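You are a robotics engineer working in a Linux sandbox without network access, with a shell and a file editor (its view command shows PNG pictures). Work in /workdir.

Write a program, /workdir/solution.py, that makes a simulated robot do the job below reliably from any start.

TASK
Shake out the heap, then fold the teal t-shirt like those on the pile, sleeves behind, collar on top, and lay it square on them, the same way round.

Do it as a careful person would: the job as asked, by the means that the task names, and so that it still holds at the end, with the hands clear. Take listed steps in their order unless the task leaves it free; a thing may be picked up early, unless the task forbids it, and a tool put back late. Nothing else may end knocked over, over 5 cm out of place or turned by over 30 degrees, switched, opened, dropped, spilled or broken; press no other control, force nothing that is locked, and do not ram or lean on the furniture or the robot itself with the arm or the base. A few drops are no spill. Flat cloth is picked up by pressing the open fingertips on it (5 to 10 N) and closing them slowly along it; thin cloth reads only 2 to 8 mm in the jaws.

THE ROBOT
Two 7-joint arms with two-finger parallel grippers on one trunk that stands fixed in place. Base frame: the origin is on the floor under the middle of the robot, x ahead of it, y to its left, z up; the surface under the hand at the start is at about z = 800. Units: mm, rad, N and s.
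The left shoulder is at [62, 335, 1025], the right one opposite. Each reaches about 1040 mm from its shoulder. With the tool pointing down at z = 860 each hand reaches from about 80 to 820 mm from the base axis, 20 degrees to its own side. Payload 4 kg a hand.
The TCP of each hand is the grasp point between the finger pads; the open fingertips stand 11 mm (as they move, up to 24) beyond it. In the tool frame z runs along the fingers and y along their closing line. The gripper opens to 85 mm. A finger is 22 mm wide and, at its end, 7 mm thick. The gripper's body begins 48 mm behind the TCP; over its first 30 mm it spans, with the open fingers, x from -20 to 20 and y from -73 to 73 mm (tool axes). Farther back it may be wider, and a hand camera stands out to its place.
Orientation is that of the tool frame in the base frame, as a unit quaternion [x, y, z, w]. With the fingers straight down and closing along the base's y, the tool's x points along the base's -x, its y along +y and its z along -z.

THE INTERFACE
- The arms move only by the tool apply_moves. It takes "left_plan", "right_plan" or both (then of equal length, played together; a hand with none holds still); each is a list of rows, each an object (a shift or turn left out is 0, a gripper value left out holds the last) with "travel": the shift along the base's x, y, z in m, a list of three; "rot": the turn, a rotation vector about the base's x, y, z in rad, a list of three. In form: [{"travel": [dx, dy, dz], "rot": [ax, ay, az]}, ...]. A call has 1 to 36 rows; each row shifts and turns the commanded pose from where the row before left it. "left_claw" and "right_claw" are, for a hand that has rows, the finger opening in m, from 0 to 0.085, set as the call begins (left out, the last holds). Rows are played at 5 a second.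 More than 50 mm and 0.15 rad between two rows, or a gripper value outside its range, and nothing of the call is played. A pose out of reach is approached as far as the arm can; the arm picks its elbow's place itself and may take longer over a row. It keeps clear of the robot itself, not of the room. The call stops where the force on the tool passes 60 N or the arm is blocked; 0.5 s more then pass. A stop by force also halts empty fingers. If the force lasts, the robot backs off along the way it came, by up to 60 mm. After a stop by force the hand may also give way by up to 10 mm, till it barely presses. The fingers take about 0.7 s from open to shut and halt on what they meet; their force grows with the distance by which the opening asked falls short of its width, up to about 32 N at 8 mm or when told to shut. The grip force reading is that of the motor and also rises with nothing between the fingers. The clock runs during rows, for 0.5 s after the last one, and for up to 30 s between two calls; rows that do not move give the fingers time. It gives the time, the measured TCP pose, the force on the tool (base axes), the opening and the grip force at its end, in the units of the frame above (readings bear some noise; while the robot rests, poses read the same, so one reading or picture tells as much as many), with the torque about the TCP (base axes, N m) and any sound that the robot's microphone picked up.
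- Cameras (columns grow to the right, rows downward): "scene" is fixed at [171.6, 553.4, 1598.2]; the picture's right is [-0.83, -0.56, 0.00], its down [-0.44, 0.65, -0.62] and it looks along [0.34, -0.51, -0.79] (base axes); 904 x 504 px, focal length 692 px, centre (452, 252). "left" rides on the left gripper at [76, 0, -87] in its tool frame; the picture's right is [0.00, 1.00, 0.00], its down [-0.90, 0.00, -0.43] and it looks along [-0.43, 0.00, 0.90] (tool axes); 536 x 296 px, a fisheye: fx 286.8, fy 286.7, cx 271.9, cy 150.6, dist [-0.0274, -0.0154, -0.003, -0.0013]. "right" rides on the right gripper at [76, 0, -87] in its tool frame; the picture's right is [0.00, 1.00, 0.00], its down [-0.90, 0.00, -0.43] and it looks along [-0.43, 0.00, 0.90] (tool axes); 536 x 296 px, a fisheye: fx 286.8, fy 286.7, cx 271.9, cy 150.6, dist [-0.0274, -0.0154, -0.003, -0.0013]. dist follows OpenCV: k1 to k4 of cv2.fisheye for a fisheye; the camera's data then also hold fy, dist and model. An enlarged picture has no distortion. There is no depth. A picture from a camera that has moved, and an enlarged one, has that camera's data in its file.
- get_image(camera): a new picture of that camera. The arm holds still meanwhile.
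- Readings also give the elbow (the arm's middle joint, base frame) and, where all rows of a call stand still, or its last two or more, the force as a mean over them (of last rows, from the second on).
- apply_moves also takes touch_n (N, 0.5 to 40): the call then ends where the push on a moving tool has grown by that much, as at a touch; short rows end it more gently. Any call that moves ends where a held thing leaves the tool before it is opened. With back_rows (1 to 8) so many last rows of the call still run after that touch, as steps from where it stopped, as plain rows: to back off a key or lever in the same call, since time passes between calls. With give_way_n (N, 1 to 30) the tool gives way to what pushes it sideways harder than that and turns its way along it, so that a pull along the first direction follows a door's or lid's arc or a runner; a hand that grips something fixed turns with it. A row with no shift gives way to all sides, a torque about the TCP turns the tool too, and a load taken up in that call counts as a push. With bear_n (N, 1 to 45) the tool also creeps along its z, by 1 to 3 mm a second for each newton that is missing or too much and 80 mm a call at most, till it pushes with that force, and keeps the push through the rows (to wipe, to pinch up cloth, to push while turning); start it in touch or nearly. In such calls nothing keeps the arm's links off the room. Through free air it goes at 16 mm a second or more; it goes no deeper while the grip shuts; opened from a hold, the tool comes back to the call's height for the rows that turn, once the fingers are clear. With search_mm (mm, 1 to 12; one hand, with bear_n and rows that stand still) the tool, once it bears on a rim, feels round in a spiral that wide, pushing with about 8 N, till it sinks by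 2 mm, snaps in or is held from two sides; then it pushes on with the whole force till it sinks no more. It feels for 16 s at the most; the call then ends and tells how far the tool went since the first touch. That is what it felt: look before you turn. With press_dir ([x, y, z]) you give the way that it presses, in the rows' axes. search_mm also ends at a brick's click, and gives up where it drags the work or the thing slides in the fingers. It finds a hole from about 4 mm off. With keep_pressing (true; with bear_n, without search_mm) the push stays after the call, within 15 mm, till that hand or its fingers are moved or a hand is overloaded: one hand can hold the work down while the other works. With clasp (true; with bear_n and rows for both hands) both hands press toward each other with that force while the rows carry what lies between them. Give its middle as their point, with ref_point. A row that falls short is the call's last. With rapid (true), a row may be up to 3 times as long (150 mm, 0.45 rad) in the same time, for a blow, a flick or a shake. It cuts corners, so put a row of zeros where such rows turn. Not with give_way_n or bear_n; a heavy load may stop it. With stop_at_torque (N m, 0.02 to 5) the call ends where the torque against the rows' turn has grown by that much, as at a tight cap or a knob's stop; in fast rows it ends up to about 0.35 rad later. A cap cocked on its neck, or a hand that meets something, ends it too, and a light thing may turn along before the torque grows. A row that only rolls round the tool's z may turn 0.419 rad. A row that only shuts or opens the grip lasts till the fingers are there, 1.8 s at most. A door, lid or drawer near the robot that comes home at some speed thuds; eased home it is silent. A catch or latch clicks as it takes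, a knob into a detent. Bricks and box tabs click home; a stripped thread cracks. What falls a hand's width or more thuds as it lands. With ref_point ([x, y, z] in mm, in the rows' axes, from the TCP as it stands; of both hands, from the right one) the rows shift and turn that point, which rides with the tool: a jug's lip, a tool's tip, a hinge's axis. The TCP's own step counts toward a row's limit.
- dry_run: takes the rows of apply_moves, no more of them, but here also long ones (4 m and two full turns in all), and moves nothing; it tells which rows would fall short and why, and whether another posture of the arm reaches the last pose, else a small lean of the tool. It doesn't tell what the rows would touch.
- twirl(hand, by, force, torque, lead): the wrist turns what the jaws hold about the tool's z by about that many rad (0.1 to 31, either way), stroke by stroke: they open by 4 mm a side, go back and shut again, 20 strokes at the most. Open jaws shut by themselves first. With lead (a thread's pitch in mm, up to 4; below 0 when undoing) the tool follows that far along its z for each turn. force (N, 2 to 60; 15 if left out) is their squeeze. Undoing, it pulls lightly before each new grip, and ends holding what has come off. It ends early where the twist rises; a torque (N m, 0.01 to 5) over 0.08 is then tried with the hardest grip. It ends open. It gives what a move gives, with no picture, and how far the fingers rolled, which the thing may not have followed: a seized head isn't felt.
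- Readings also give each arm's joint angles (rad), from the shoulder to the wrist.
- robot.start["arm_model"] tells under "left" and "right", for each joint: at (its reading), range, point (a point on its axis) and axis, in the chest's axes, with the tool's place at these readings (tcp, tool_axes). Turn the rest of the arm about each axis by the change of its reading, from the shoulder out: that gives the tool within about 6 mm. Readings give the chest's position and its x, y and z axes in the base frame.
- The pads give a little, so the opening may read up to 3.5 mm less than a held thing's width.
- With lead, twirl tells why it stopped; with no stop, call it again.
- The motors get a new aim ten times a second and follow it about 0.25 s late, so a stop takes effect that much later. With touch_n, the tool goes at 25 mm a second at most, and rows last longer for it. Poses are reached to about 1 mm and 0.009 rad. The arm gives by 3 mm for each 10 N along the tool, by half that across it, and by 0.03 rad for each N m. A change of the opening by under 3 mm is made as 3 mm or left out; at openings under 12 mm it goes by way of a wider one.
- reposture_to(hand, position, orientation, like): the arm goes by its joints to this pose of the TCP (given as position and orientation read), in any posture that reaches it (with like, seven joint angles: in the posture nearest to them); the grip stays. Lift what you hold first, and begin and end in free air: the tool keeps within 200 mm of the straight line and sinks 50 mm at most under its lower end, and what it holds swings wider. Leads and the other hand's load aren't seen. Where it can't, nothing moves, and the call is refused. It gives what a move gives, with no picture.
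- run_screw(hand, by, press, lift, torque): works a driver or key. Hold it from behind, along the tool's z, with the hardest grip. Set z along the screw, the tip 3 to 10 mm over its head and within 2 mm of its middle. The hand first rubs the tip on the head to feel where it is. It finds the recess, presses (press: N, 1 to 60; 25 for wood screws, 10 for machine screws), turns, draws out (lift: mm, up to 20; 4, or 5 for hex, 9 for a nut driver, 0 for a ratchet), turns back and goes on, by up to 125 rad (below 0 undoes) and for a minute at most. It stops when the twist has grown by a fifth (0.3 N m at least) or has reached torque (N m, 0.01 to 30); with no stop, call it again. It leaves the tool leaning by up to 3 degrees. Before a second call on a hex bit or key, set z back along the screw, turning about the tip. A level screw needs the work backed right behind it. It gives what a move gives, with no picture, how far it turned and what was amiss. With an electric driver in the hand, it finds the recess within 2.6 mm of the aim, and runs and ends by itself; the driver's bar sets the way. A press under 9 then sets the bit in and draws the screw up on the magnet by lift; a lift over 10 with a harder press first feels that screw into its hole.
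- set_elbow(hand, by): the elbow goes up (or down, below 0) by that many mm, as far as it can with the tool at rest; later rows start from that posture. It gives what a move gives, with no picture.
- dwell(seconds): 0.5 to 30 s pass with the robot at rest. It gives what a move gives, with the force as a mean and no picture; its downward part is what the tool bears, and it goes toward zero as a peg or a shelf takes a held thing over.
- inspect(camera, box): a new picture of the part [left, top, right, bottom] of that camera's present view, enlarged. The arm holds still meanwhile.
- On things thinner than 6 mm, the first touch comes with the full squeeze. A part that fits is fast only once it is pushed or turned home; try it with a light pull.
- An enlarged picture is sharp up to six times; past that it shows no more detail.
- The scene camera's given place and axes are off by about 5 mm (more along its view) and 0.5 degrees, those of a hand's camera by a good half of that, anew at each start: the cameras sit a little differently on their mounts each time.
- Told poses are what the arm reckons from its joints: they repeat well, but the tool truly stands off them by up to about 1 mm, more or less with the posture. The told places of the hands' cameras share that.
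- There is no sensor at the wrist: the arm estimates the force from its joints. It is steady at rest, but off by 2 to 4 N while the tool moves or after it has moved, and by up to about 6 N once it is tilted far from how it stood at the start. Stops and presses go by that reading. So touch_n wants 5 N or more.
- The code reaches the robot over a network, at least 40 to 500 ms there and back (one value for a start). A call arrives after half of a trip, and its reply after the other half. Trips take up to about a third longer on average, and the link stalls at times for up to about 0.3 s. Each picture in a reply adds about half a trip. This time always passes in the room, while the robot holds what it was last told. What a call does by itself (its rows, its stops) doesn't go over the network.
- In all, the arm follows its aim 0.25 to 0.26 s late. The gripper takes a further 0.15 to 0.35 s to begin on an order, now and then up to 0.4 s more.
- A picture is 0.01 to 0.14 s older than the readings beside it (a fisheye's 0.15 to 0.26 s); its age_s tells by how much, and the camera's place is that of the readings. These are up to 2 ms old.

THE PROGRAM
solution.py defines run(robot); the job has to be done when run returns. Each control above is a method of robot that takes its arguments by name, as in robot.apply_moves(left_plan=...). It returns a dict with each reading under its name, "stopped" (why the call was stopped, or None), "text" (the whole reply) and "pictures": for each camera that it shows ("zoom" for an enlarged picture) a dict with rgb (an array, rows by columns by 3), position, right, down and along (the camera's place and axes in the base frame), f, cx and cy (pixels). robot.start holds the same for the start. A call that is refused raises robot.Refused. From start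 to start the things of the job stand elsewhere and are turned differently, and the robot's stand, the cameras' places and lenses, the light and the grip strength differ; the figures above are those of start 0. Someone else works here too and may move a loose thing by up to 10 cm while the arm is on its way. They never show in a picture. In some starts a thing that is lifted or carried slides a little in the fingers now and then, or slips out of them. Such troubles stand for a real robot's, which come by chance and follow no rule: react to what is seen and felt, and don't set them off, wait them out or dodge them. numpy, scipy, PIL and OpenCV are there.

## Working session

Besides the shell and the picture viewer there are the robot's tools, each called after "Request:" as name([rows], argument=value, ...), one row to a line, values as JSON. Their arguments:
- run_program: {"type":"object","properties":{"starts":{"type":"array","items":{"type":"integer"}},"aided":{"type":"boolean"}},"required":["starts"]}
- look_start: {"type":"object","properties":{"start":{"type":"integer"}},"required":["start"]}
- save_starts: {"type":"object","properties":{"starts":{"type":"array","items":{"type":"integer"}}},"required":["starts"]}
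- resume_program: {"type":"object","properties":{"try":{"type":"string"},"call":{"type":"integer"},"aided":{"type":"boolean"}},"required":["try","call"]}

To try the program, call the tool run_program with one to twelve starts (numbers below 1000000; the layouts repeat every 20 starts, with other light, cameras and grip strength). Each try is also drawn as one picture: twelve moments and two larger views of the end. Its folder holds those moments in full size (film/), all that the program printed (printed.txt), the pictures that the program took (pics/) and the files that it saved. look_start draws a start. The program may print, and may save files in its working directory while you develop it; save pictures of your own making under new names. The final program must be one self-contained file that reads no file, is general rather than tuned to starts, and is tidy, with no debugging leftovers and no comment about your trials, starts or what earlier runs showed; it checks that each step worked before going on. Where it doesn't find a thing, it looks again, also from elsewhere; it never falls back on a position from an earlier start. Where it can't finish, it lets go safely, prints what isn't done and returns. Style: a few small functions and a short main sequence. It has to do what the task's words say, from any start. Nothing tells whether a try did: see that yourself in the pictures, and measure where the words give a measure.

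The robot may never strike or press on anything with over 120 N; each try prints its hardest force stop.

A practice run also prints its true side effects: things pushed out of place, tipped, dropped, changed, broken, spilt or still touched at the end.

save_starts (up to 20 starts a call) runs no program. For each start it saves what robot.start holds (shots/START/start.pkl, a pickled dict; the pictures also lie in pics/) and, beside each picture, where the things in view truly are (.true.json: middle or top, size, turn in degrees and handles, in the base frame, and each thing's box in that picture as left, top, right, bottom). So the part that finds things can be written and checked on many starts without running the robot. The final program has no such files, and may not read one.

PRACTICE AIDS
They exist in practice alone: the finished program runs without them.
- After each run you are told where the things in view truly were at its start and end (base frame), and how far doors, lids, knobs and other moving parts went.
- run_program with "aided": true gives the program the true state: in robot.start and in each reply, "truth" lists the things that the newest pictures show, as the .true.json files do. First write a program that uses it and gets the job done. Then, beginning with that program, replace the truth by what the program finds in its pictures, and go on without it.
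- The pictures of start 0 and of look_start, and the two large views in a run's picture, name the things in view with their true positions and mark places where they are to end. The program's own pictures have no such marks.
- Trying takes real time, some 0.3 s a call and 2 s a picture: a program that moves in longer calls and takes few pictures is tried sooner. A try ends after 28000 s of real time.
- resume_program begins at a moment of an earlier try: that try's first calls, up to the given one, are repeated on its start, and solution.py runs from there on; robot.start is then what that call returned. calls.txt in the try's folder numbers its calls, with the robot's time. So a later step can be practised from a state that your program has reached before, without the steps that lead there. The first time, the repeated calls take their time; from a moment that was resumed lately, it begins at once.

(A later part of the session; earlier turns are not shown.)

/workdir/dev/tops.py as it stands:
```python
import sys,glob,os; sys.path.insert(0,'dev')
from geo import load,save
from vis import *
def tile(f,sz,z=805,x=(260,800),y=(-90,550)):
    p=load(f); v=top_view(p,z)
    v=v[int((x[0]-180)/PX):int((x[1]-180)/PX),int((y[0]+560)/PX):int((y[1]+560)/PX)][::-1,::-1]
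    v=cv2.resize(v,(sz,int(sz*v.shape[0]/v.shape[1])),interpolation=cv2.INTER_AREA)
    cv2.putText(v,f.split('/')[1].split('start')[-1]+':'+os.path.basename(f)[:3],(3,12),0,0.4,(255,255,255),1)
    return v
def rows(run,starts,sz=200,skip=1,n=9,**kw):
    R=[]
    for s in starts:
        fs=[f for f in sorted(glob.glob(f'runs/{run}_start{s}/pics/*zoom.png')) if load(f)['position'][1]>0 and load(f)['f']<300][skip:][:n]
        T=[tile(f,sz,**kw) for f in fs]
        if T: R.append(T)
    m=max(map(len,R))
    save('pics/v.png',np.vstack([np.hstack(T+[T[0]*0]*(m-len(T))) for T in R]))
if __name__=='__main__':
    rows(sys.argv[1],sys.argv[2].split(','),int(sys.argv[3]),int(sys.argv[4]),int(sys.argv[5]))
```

Request:
run_program(starts=[1,0,2,3,4,5,11,6,13,7,8,14], aided=true)

```text
start 1: the program ran to its end; ended at 332 s after 144 calls; force stops 0; side effects: none; picture: runs/011_start1/film.png
truly, at the start (base frame, mm): teal t-shirt middle [484.0, 141.0, 832.0], its own corners (two of the hem, then the upper outer ends) [[563.0, 146.0, 801.0], [491.0, 137.0, 801.0], [435.0, 239.0, 801.0], [539.0, 64.0, 801.0]], the middle of its top edge [400.0, 163.0, 805.0], 20% lying open; folded red t-shirt middle [455.0, -168.0, 837.0], turned -83.0 degrees; folded blue t-shirt middle [459.0, -168.0, 816.0], turned -84.0 degrees; shirt board middle [455.0, -171.0, 803.0], turned -83.0 degrees
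truly, at the end (base frame, mm): teal t-shirt middle [419.0, -192.0, 865.0], its own corners (two of the hem, then the upper outer ends) [[509.0, -92.0, 867.0], [538.0, -176.0, 869.0], [451.0, -159.0, 852.0], [404.0, -129.0, 871.0]], the middle of its top edge [467.0, -218.0, 882.0], 28% lying open; folded red t-shirt middle [455.0, -168.0, 837.0], turned -83.0 degrees; folded blue t-shirt middle [459.0, -168.0, 816.0], turned -84.0 degrees; shirt board middle [455.0, -171.0, 803.0], turned -83.0 degrees

start 0: the program ran to its end; ended at 320 s after 145 calls; force stops 0; side effects: none; picture: runs/011_start0/film.png
truly, at the start (base frame, mm): teal t-shirt middle [490.0, 159.0, 832.0], its own corners (two of the hem, then the upper outer ends) [[411.0, 155.0, 801.0], [483.0, 163.0, 801.0], [539.0, 61.0, 801.0], [435.0, 236.0, 801.0]], the middle of its top edge [574.0, 137.0, 805.0], 21% lying open; folded red t-shirt middle [442.0, -258.0, 837.0], turned -91.0 degrees; folded blue t-shirt middle [443.0, -264.0, 816.0], turned -92.0 degrees; shirt board middle [442.0, -261.0, 803.0], turned -92.0 degrees
truly, at the end (base frame, mm): teal t-shirt middle [428.0, -243.0, 859.0], its own corners (two of the hem, then the upper outer ends) [[528.0, -193.0, 866.0], [518.0, -284.0, 862.0], [458.0, -230.0, 857.0], [425.0, -272.0, 853.0]], the middle of its top edge [527.0, -251.0, 854.0], 28% lying open; folded red t-shirt middle [442.0, -258.0, 837.0], turned -91.0 degrees; folded blue t-shirt middle [443.0, -264.0, 816.0], turned -92.0 degrees; shirt board middle [442.0, -261.0, 803.0], turned -92.0 degrees

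start 2: the program ran to its end; ended at 319 s after 149 calls; force stops 0; side effects: none; picture: runs/011_start2/film.png
truly, at the start (base frame, mm): teal t-shirt middle [490.0, 159.0, 832.0], its own corners (two of the hem, then the upper outer ends) [[411.0, 155.0, 801.0], [483.0, 163.0, 801.0], [539.0, 61.0, 801.0], [435.0, 236.0, 801.0]], the middle of its top edge [574.0, 137.0, 805.0], 21% lying open; folded red t-shirt middle [468.0, -242.0, 837.0], turned -93.0 degrees; folded blue t-shirt middle [469.0, -249.0, 816.0], turned -94.0 degrees; shirt board middle [468.0, -245.0, 803.0], turned -94.0 degrees
truly, at the end (base frame, mm): teal t-shirt middle [518.0, 225.0, 810.0], its own corners (two of the hem, then the upper outer ends) [[624.0, 321.0, 802.0], [461.0, 377.0, 801.0], [404.0, 160.0, 801.0], [673.0, 192.0, 810.0]], the middle of its top edge [522.0, 45.0, 802.0], 62% lying open

start 3: the program ran to its end; ended at 392 s after 175 calls; force stops 0; side effects: sample tee is still touched; picture: runs/011_start3/film.png
truly, at the start (base frame, mm): teal t-shirt middle [484.0, 141.0, 832.0], its own corners (two of the hem, then the upper outer ends) [[563.0, 145.0, 801.0], [491.0, 137.0, 801.0], [435.0, 239.0, 801.0], [539.0, 64.0, 801.0]], the middle of its top edge [400.0, 163.0, 805.0], 20% lying open; folded red t-shirt middle [458.0, -216.0, 837.0], turned -93.0 degrees; folded blue t-shirt middle [459.0, -223.0, 816.0], turned -94.0 degrees; shirt board middle [458.0, -218.0, 803.0], turned -93.0 degrees
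truly, at the end (base frame, mm): teal t-shirt middle [612.0, 208.0, 808.0], its own corners (two of the hem, then the upper outer ends) [[747.0, 361.0, 824.0], [698.0, 121.0, 806.0], [517.0, 5.0, 804.0], [526.0, 366.0, 804.0]], the middle of its top edge [423.0, 210.0, 802.0], 66% lying open; folded red t-shirt middle [458.0, -216.0, 837.0], turned -93.0 degrees; shirt board middle [458.0, -218.0, 803.0], turned -93.0 degrees; folded blue t-shirt middle [459.0, -223.0, 816.0], turned -94.0 degrees; filing crate middle [767.0, -330.0, 860.0], turned -90.0 degrees

start 4: the program ran to its end; ended at 209 s after 105 calls; force stops 0; side effects: none; picture: runs/011_start4/film.png
truly, at the start (base frame, mm): teal t-shirt middle [490.0, 159.0, 832.0], its own corners (two of the hem, then the upper outer ends) [[411.0, 155.0, 801.0], [483.0, 163.0, 801.0], [539.0, 61.0, 801.0], [435.0, 236.0, 801.0]], the middle of its top edge [574.0, 137.0, 805.0], 21% lying open; folded red t-shirt middle [461.0, -307.0, 837.0], turned -96.0 degrees; folded blue t-shirt middle [462.0, -317.0, 816.0], turned -97.0 degrees; shirt board middle [461.0, -310.0, 803.0], turned -97.0 degrees
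truly, at the end (base frame, mm): teal t-shirt middle [515.0, 151.0, 812.0], its own corners (two of the hem, then the upper outer ends) [[434.0, 105.0, 826.0], [531.0, 76.0, 817.0], [493.0, 125.0, 817.0], [528.0, 114.0, 819.0]], the middle of its top edge [498.0, 24.0, 802.0], 31% lying open; folded red t-shirt middle [461.0, -307.0, 837.0], turned -96.0 degrees; folded blue t-shirt middle [462.0, -317.0, 816.0], turned -97.0 degrees; shirt board middle [461.0, -310.0, 803.0], turned -97.0 degrees

start 5: the program ran to its end; ended at 264 s after 134 calls; force stops 0; side effects: none; picture: runs/011_start5/film.png
truly, at the start (base frame, mm): teal t-shirt middle [484.0, 141.0, 832.0], its own corners (two of the hem, then the upper outer ends) [[563.0, 146.0, 801.0], [491.0, 137.0, 801.0], [435.0, 239.0, 801.0], [539.0, 64.0, 801.0]], the middle of its top edge [400.0, 163.0, 805.0], 20% lying open; folded red t-shirt middle [450.0, -218.0, 837.0], turned -92.0 degrees; folded blue t-shirt middle [451.0, -225.0, 816.0], turned -93.0 degrees; shirt board middle [450.0, -221.0, 803.0], turned -93.0 degrees
truly, at the end (base frame, mm): teal t-shirt middle [438.0, -216.0, 861.0], its own corners (two of the hem, then the upper outer ends) [[512.0, -133.0, 858.0], [533.0, -247.0, 851.0], [482.0, -184.0, 865.0], [430.0, -208.0, 873.0]], the middle of its top edge [556.0, -201.0, 849.0], 29% lying open; folded red t-shirt middle [450.0, -218.0, 837.0], turned -92.0 degrees; folded blue t-shirt middle [451.0, -225.0, 816.0], turned -93.0 degrees; shirt board middle [450.0, -221.0, 803.0], turned -93.0 degrees

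start 11: the program ran to its end; ended at 393 s after 180 calls; force stops 0; side effects: sample tee is still touched; picture: runs/011_start11/film.png
truly, at the start (base frame, mm): teal t-shirt middle [484.0, 141.0, 832.0], its own corners (two of the hem, then the upper outer ends) [[563.0, 146.0, 801.0], [491.0, 137.0, 801.0], [435.0, 239.0, 801.0], [539.0, 64.0, 801.0]], the middle of its top edge [400.0, 163.0, 805.0], 20% lying open; folded red t-shirt middle [455.0, -318.0, 837.0], turned -81.0 degrees; folded blue t-shirt middle [459.0, -316.0, 816.0], turned -82.0 degrees; shirt board middle [456.0, -320.0, 803.0], turned -82.0 degrees
truly, at the end (base frame, mm): teal t-shirt middle [446.0, 228.0, 1161.0], its own corners (two of the hem, then the upper outer ends) [[469.0, 380.0, 940.0], [461.0, 89.0, 952.0], [438.0, 6.0, 1257.0], [441.0, 455.0, 1270.0]], the middle of its top edge [392.0, 219.0, 1260.0], 19% lying open; book middle [780.0, 388.0, 1543.0], turned -90.0 degrees; book middle [780.0, 80.0, 1543.0], turned -90.0 degrees; book middle [780.0, 344.0, 1543.0], turned -90.0 degrees; book middle [780.0, 36.0, 1543.0], turned -90.0 degrees; book middle [780.0, 124.0, 1543.0], turned -90.0 degrees; book middle [780.0, -8.0, 1543.0], turned -90.0 degrees; book middle [780.0, 300.0, 1543.0], turned -90.0 degrees; book middle [780.0, 168.0, 1543.0], turned -90.0 degrees; book middle [780.0, -52.0, 1543.0], turned -90.0 degrees; book middle [780.0, 256.0, 1543.0], turned -90.0 degrees; book middle [780.0, 212.0, 1543.0], turned -90.0 degrees; book middle [780.0, -96.0, 1543.0], turned -90.0 degrees

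start 6: the program ran to its end; ended at 375 s after 159 calls; force stops 0; side effects: none; picture: runs/011_start6/film.png
truly, at the start (base frame, mm): teal t-shirt middle [490.0, 159.0, 832.0], its own corners (two of the hem, then the upper outer ends) [[411.0, 155.0, 801.0], [483.0, 163.0, 801.0], [539.0, 61.0, 801.0], [435.0, 236.0, 801.0]], the middle of its top edge [574.0, 137.0, 805.0], 21% lying open; folded red t-shirt middle [465.0, -302.0, 837.0], turned -92.0 degrees; folded blue t-shirt middle [466.0, -309.0, 816.0], turned -93.0 degrees; shirt board middle [465.0, -305.0, 803.0], turned -93.0 degrees
truly, at the end (base frame, mm): teal t-shirt middle [455.0, -299.0, 861.0], its own corners (two of the hem, then the upper outer ends) [[542.0, -240.0, 871.0], [582.0, -333.0, 858.0], [452.0, -284.0, 857.0], [445.0, -311.0, 853.0]], the middle of its top edge [495.0, -312.0, 883.0], 30% lying open; folded red t-shirt middle [465.0, -302.0, 837.0], turned -92.0 degrees; folded blue t-shirt middle [466.0, -309.0, 816.0], turned -93.0 degrees; shirt board middle [465.0, -305.0, 803.0], turned -93.0 degrees

start 13: the program ran to its end; ended at 393 s after 181 calls; force stops 0; side effects: sample tee is still touched; picture: runs/011_start13/film.png
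truly, at the start (base frame, mm): teal t-shirt middle [484.0, 141.0, 832.0], its own corners (two of the hem, then the upper outer ends) [[563.0, 145.0, 801.0], [491.0, 137.0, 801.0], [435.0, 239.0, 801.0], [539.0, 64.0, 801.0]], the middle of its top edge [400.0, 163.0, 805.0], 20% lying open; folded red t-shirt middle [481.0, -282.0, 837.0], turned -90.0 degrees; folded blue t-shirt middle [483.0, -287.0, 816.0], turned -91.0 degrees; shirt board middle [481.0, -285.0, 803.0], turned -90.0 degrees
truly, at the end (base frame, mm): teal t-shirt middle [474.0, 247.0, 814.0], its own corners (two of the hem, then the upper outer ends) [[383.0, 202.0, 802.0], [462.0, -10.0, 866.0], [445.0, 236.0, 801.0], [473.0, 362.0, 801.0]], the middle of its top edge [455.0, 401.0, 802.0], 39% lying open; folded red t-shirt middle [481.0, -282.0, 837.0], turned -90.0 degrees; folded blue t-shirt middle [483.0, -287.0, 816.0], turned -91.0 degrees; shirt board middle [481.0, -285.0, 803.0], turned -90.0 degrees; filing crate middle [767.0, -330.0, 860.0], turned -90.0 degrees

start 7: the program ran to its end; ended at 298 s after 123 calls; force stops 1, the hardest at 60 N; side effects: sample tee is still touched; picture: runs/011_start7/film.png
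truly, at the start (base frame, mm): teal t-shirt middle [490.0, 159.0, 832.0], its own corners (two of the hem, then the upper outer ends) [[411.0, 155.0, 801.0], [483.0, 163.0, 801.0], [539.0, 61.0, 801.0], [435.0, 236.0, 801.0]], the middle of its top edge [574.0, 137.0, 805.0], 21% lying open; folded red t-shirt middle [456.0, -209.0, 837.0], turned -90.0 degrees; folded blue t-shirt middle [458.0, -215.0, 816.0], turned -92.0 degrees; shirt board middle [456.0, -212.0, 803.0], turned -91.0 degrees
truly, at the end (base frame, mm): teal t-shirt middle [381.0, -216.0, 906.0], its own corners (two of the hem, then the upper outer ends) [[329.0, -133.0, 910.0], [396.0, -264.0, 1027.0], [395.0, -228.0, 921.0], [418.0, -197.0, 868.0]], the middle of its top edge [366.0, -251.0, 977.0], 15% lying open; folded red t-shirt middle [456.0, -209.0, 837.0], turned -90.0 degrees; folded blue t-shirt middle [458.0, -215.0, 816.0], turned -92.0 degrees; shirt board middle [456.0, -212.0, 803.0], turned -91.0 degrees; duster middle [438.0, -631.0, 803.0], its own corners [[273.0, -461.0, 801.0], [270.0, -785.0, 802.0], [593.0, -793.0, 804.0], [595.0, -470.0, 803.0]], 100% lying open; filing crate middle [767.0, -330.0, 860.0], turned -90.0 degrees

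start 8: the program ran to its end; ended at 393 s after 151 calls; force stops 0; side effects: none; picture: runs/011_start8/film.png
truly, at the start (base frame, mm): teal t-shirt middle [490.0, 159.0, 832.0], its own corners (two of the hem, then the upper outer ends) [[411.0, 155.0, 801.0], [483.0, 163.0, 801.0], [539.0, 61.0, 801.0], [435.0, 236.0, 801.0]], the middle of its top edge [574.0, 137.0, 805.0], 21% lying open; folded red t-shirt middle [471.0, -251.0, 837.0], turned -90.0 degrees; folded blue t-shirt middle [473.0, -257.0, 816.0], turned -92.0 degrees; shirt board middle [472.0, -254.0, 803.0], turned -91.0 degrees
truly, at the end (base frame, mm): teal t-shirt middle [584.0, 251.0, 808.0], its own corners (two of the hem, then the upper outer ends) [[733.0, 54.0, 804.0], [458.0, 55.0, 802.0], [347.0, 308.0, 801.0], [759.0, 418.0, 815.0]], the middle of its top edge [543.0, 385.0, 813.0], 78% lying open; folded red t-shirt middle [471.0, -251.0, 837.0], turned -90.0 degrees; folded blue t-shirt middle [473.0, -257.0, 816.0], turned -92.0 degrees; shirt board middle [472.0, -254.0, 803.0], turned -91.0 degrees

start 14: the program ran to its end; ended at 301 s after 136 calls; force stops 0; side effects: none; picture: runs/011_start14/film.png
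truly, at the start (base frame, mm): teal t-shirt middle [484.0, 141.0, 832.0], its own corners (two of the hem, then the upper outer ends) [[563.0, 145.0, 801.0], [491.0, 137.0, 801.0], [435.0, 239.0, 801.0], [539.0, 64.0, 801.0]], the middle of its top edge [400.0, 163.0, 805.0], 20% lying open; folded red t-shirt middle [460.0, -229.0, 837.0], turned -81.0 degrees; folded blue t-shirt middle [465.0, -227.0, 816.0], turned -83.0 degrees; shirt board middle [461.0, -231.0, 803.0], turned -82.0 degrees
truly, at the end (base frame, mm): teal t-shirt middle [570.0, 248.0, 804.0], its own corners (two of the hem, then the upper outer ends) [[740.0, 77.0, 810.0], [742.0, 388.0, 814.0], [472.0, 495.0, 807.0], [456.0, 20.0, 802.0]], the middle of its top edge [376.0, 264.0, 802.0], 90% lying open
```

```bash
cd /workdir && for s in 1 0 2 3 4 5 11 6 13 7 8 14; do echo "=== $s"; grep -v '^#\|^      q\|TRUTH\|STRETCH\|SPAN' runs/011_start$s/log.txt | grep -v '^  \|Traceback' | sed "s/'opening'/op/; s/'//g" | cut -c1-130 | tail -n +4 | paste -sd'|' ; done
```

```text
=== 1
OP shake_out|FIT 94708 False 0.662 [564. 274. 137.]|CREASED 0.938 [598. 284. 133.  -1. 130.]|OP spread|SHOULDERS 268 3.1 2.9|FIT 130936 False 0.908 [511.  91. 263.]|OP spread|SHOULDERS 308 2.9 2.9|FIT 135960 False 0.938 [521.  81. 265.]|FOLD 1 [94 94] [225.  94.] 2.9 1.9|EDGE [536.  77. 262.] [89. 86.] [237. 154.]|FOLD -1 [100. 103.] [233.  58.] 2.9 2.4|EDGE [523.  82. 264.] [96. 98.] [96. 98.]|HEM 436 [345. 325.] 3.1 2.9|PILE [ 452. -163.] 7.2 841 [216. 182.]|EDGE [522.  89. 265.] [ 96. 103.]|PICK {op: 62, inside: 26, roll: 0, force: 7, steps: 1, follow: 0} 3.1 6.5|LIFTED 891.0 885 2.9 5.5|BUNDLE 231 153 56
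=== 0
OP shake_out|FIT 91224 False 0.635 [554. 280. 141.]|CREASED 0.962 [590. 293. 143.   1. 127.]|OP spread|SHOULDERS 288 2.5 3.1|FIT 135840 False 0.931 [523.  95. 266.]|OP spread|SHOULDERS 308 2.5 3.1|FIT 138324 False 0.96 [520.  87. 266.]|FOLD 1 [94 94] [233.  88.] 2.8 1.6|EDGE [531.  86. 265.] [102.  94.] [231. 158.]|FOLD -1 [87. 95.] [253.  80.] 2.5 2.8|EDGE [530.  89. 268.] [94. 96.] [95. 96.]|HEM 430 [331. 334.] 3.7 3.1|PILE [ 438. -256.] -0.6 842 [218. 180.]|EDGE [530. 101. 271.] [98. 98.]|PICK {op: 70, inside: 30, roll: 10, force: 7, steps: 1, follow: 0} 6.8 6.5|LIFTED 877.0 882 6.5 4.7|BUNDLE 233 158 64
=== 2
OP shake_out|FIT 77984 False 0.552 [566. 189. 224.]|CREASED 0.918 [639. 341. 138.   2.  88.]|OP corners [[485.0, 166.0], [726.0, 13.0]]|FIT 99972 True 0.687 [698. 209. 337.]|CREASED 0.909 [556. 297. 110. -99. 179.]|OP shake_out|FIT 74420 False 0.53 [580. 347. 136.]|CREASED 0.867 [644. 262. 199.  -1.  87.]|OP corners [[570.0, 455.0], [715.0, 36.0]]|FIT 79884 False 0.563 [624. 298. 132.]|CREASED 0.928 [663. 152. 216.  -4. 107.]|OP spread|SHOULDERS 168 2.4 2.4|FIT 90124 True 0.639 [512. 116. 263.]|CREASED 0.838 [468. 209. 190.   8. 181.]|OP shake_out|TROUBLE the right hand fell short|FIT 90200 True 0.641 [546. 108. 286.]|CREASED 0.833 [475. 192. 197.  13. 187.]|OP shake_out|TROUBLE the right hand fell short|FIT 90100 True 0.639 [512. 116. 263.]|CREASED 0.83 [471. 202. 193.  16. 188.]|OP shake_out|TROUBLE the right hand fell short
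=== 3
OP shake_out|FIT 83332 False 0.593 [570. 261. 133.]|CREASED 0.907 [617. 283. 132.  -3. 113.]|OP corners [[445.0, 128.0], [718.0, -7.0]]|FIT 103188 True 0.717 [567. 123. 252.]|CREASED 0.825 [ 567.  281.  109. -103.  190.]|OP shake_out|FIT 87004 False 0.592 [549. 173. 224.]|CREASED 0.858 [732. 339.  71.  -3.  16.]|OP corners [[580.0, 417.0], [724.0, 6.0]]|FIT 79580 False 0.568 [610. 304. 137.]|CREASED 0.936 [703. 318. 130.  -1.  71.]|OP shake_out|FIT 74204 False 0.528 [573. 298. 139.]|CREASED 0.901 [677. 309. 133.  -1.  71.]|OP corners [[508.0, 182.0], [731.0, 14.0]]|FIT 98392 False 0.695 [521. 189. 190.]|CREASED 0.839 [581. 261. 112. -70. 219.]|OP shake_out|RuntimeError: time cap|
=== 4
OP shake_out|FIT 88664 False 0.618 [555. 276. 139.]|CREASED 0.961 [591. 286. 142.  -0. 128.]|OP spread|SHOULDERS 288 2.3 2.7|FIT 135592 False 0.942 [513.  97. 265.]|FOLD 1 [94 94] [223.  90.] 3.0 3.4|EDGE [526. 100. 263.] [88. 87.] [236. 153.]|FOLD -1 [101. 102.] [224.  55.] 2.3 2.3|EDGE [505. 107. 262.] [96. 95.] [96. 95.]|HEM 421 [313. 312.] 3.0 2.3|TypeError: NoneType object is not subscriptable|
=== 5
OP shake_out|FIT 88868 False 0.622 [556. 294. 140.]|CREASED 0.959 [593. 301. 141.  -0. 126.]|OP spread|SHOULDERS 278 2.2 3.0|FIT 135888 False 0.939 [522. 101. 264.]|FOLD 1 [94 94] [232.  86.] 3.3 1.9|EDGE [533. 104. 263.] [97. 90.] [201. 159.]|FOLD -1 [92. 99.] [181.  68.] 2.2 4.1|EDGE [522. 108. 265.] [97. 95.] [97. 96.]|HEM 428 [327. 331.] 3.3 4.1|PILE [ 444. -219.] -0.6 843 [218. 181.]|EDGE [523. 113. 267.] [99. 98.]|PICK {op: 56, inside: 24, roll: 0, force: 10, steps: 3, follow: 1} 4.8 8.5|LIFTED 888.0 879 4.4 7.8|BUNDLE 240 157 67
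=== 11
OP shake_out|FIT 85248 False 0.605 [556. 268. 137.]|CREASED 0.917 [598. 284. 137.  -0. 120.]|OP corners [[446.0, 105.0], [719.0, 11.0]]|FIT 93932 True 0.663 [721. 227. 349.]|CREASED 0.832 [469. 278. 292. 142.  11.]|OP shake_out|FIT 107136 False 0.756 [703. 224.  -0.]|CREASED 0.956 [703. 233. 180.   1.  14.]|OP corners [[410.0, 369.0], [419.0, 72.0]]|FIT 129248 True 0.908 [455. 253. 179.]|OP shake_out|FIT 92968 True 0.649 [559. 337. 145.]|CREASED 0.881 [566. 350. 150.  15. 132.]|OP corners [[442.0, 147.0], [761.0, 73.0]]|FIT 121772 False 0.863 [572. 370. 100.]|CREASED 0.922 [564. 357. 103. -85. 286.]|OP spread|SHOULDERS 308 3.2 2.8|RuntimeError: time cap|
=== 6
OP shake_out|FIT 77844 False 0.53 [567. 324. 141.]|CREASED 0.901 [684. 349. 132.   3.  53.]|OP corners [[599.0, 490.0], [732.0, 13.0]]|FIT 84616 False 0.586 [603. 293. 140.]|CREASED 0.931 [640. 301. 140.  -1. 123.]|OP spread|SHOULDERS 278 3.1 3.1|FIT 134332 False 0.929 [519.  94. 263.]|OP spread|SHOULDERS 308 2.7 3.1|FIT 136128 False 0.939 [521.  89. 264.]|FOLD 1 [94 94] [214.  90.] 2.3 2.7|EDGE [533.  89. 263.] [92. 95.] [224. 156.]|FOLD -1 [97. 94.] [220.  77.] 3.1 2.3|EDGE [514.  86. 262.] [97. 94.] [97. 94.]|HEM 445 [363. 351.] 3.1 3.1|PILE [ 464. -303.] -0.6 842 [218. 179.]|EDGE [513.  98. 263.] [98. 97.]|PICK {op: 70, inside: 30, roll: 10, force: 7, steps: 1, follow: 0} 5.2 7.6|LIFTED 864.0 888 4.8 7.6|BUNDLE 222 156 63
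=== 13
OP shake_out|FIT 74684 True 0.531 [611. 102. 229.]|CREASED 0.803 [694. 222. 172.  11.  72.]|OP corners [[710.0, 434.0], [557.0, 52.0]]|FIT 69720 False 0.494 [607. 149. 222.]|CREASED 0.842 [691. 271. 145.  -1.  85.]|OP shake_out|FIT 72072 False 0.505 [554. 322. 139.]|CREASED 0.87 [722. 151. 270.   1.   5.]|OP corners [[583.0, 461.0], [716.0, 28.0]]|FIT 80832 False 0.566 [608. 274. 141.]|CREASED 0.919 [659. 287. 141.  -1. 108.]|OP shake_out|FIT 70704 False 0.499 [569. 138. 222.]|CREASED 0.845 [635. 228. 162.   3.  97.]|OP corners [[723.0, 440.0], [594.0, 17.0]]|FIT 82548 False 0.583 [614. 272. 140.]|CREASED 0.934 [667. 288. 134.  -1. 107.]|OP shake_out|RuntimeError: time cap|
=== 7
OP shake_out|FIT 89472 False 0.622 [546. 294. 142.]|CREASED 0.947 [579. 303. 144.   3. 132.]|OP spread|SHOULDERS 298 2.3 2.7|FIT 137552 False 0.951 [526.  97. 268.]|FOLD 1 [94 94] [248.  92.] 2.7 2.1|EDGE [537.  97. 265.] [85. 86.] [221. 160.]|FOLD -1 [104. 103.] [213.  62.] 2.7 2.3|EDGE [515. 100. 265.] [95. 94.] [95. 94.]|HEM 439 [346. 340.] 3.1 3.6|PILE [ 453. -215.] 0.0 842 [216. 180.]|EDGE [512. 114. 263.] [96. 94.]|PICK {op: 56, inside: 24, roll: 14, force: 7, steps: 1, follow: 0} 5.7 4.0|LIFTED 879.0 883 5.2 4.0|BUNDLE 234 154 53|TROUBLE the left hand fell short|<run_path>.Trouble: the left hand fell short||During handling of the above exception, another exception occurred:||<run_path>.Trouble: stopped in row 2 (right hand): the force on the tool passed its limit at 60 N (the readings are from after the|
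=== 8
OP shake_out|FIT 103220 False 0.716 [555. 303. 139.]|CREASED 0.966 [566. 309. 138.   3. 149.]|OP spread|SHOULDERS 308 3.2 3.2|FIT 137952 False 0.945 [527.  85. 267.]|FOLD 1 [94 94] [253.  98.] 3.2 1.6|TROUBLE the right hand holds no cloth|FIT 111256 False 0.773 [530.  88. 266.]|CREASED 0.958 [541.  82. 264.  -3. 102.]|OP shake_out|FIT 94096 False 0.63 [570. 164. 230.]|CREASED 0.916 [595. 285. 155.   8. 127.]|OP corners [[508.0, 67.0], [759.0, 40.0]]|FIT 114592 True 0.811 [555. 325. 103.]|CREASED 0.878 [560. 316. 102. -79. 275.]|OP corners [[338.0, 261.0], [473.0, 17.0]]|FIT 115000 False 0.805 [578. 342.  97.]|CREASED 0.818 [ 550.  326.  103. -150.  178.]|OP corners [[750.0, 47.0], [462.0, 59.0]]|TROUBLE stopped in row 13 (left hand): the arm was blocked (arm near the other arm); the commanded pose is now the measured one|RuntimeError: time cap|
=== 14
OP shake_out|FIT 76612 False 0.541 [550. 150. 218.]|CREASED 0.913 [622. 259. 150.   1. 100.]|OP corners [[518.0, 51.0], [713.0, 15.0]]|FIT 82436 True 0.586 [694. 199.  -8.]|CREASED 0.856 [538. 202. 124. -86. 108.]|OP shake_out|FIT 111276 False 0.785 [708. 248.   4.]|CREASED 0.956 [727. 248.   3.   4.   1.]|OP corners [[410.0, 378.0], [423.0, 82.0]]|FIT 130544 True 0.914 [462. 253. 176.]|OP shake_out|TROUBLE the right hand fell short|FIT 130548 True 0.915 [462. 255. 176.]|OP shake_out|TROUBLE the right hand fell short|FIT 130504 True 0.914 [462. 253. 176.]|OP shake_out|TROUBLE the right hand fell short
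```

```bash
cd /workdir && python3 dev/tops.py 011 1,0,2,3,4,5 200 4 10 && cp pics/v.png pics/v1.png && python3 dev/tops.py 011 11,6,13,7,8,14 200 4 10 && cp pics/v.png pics/v2.png
```

```text
(no output)
```

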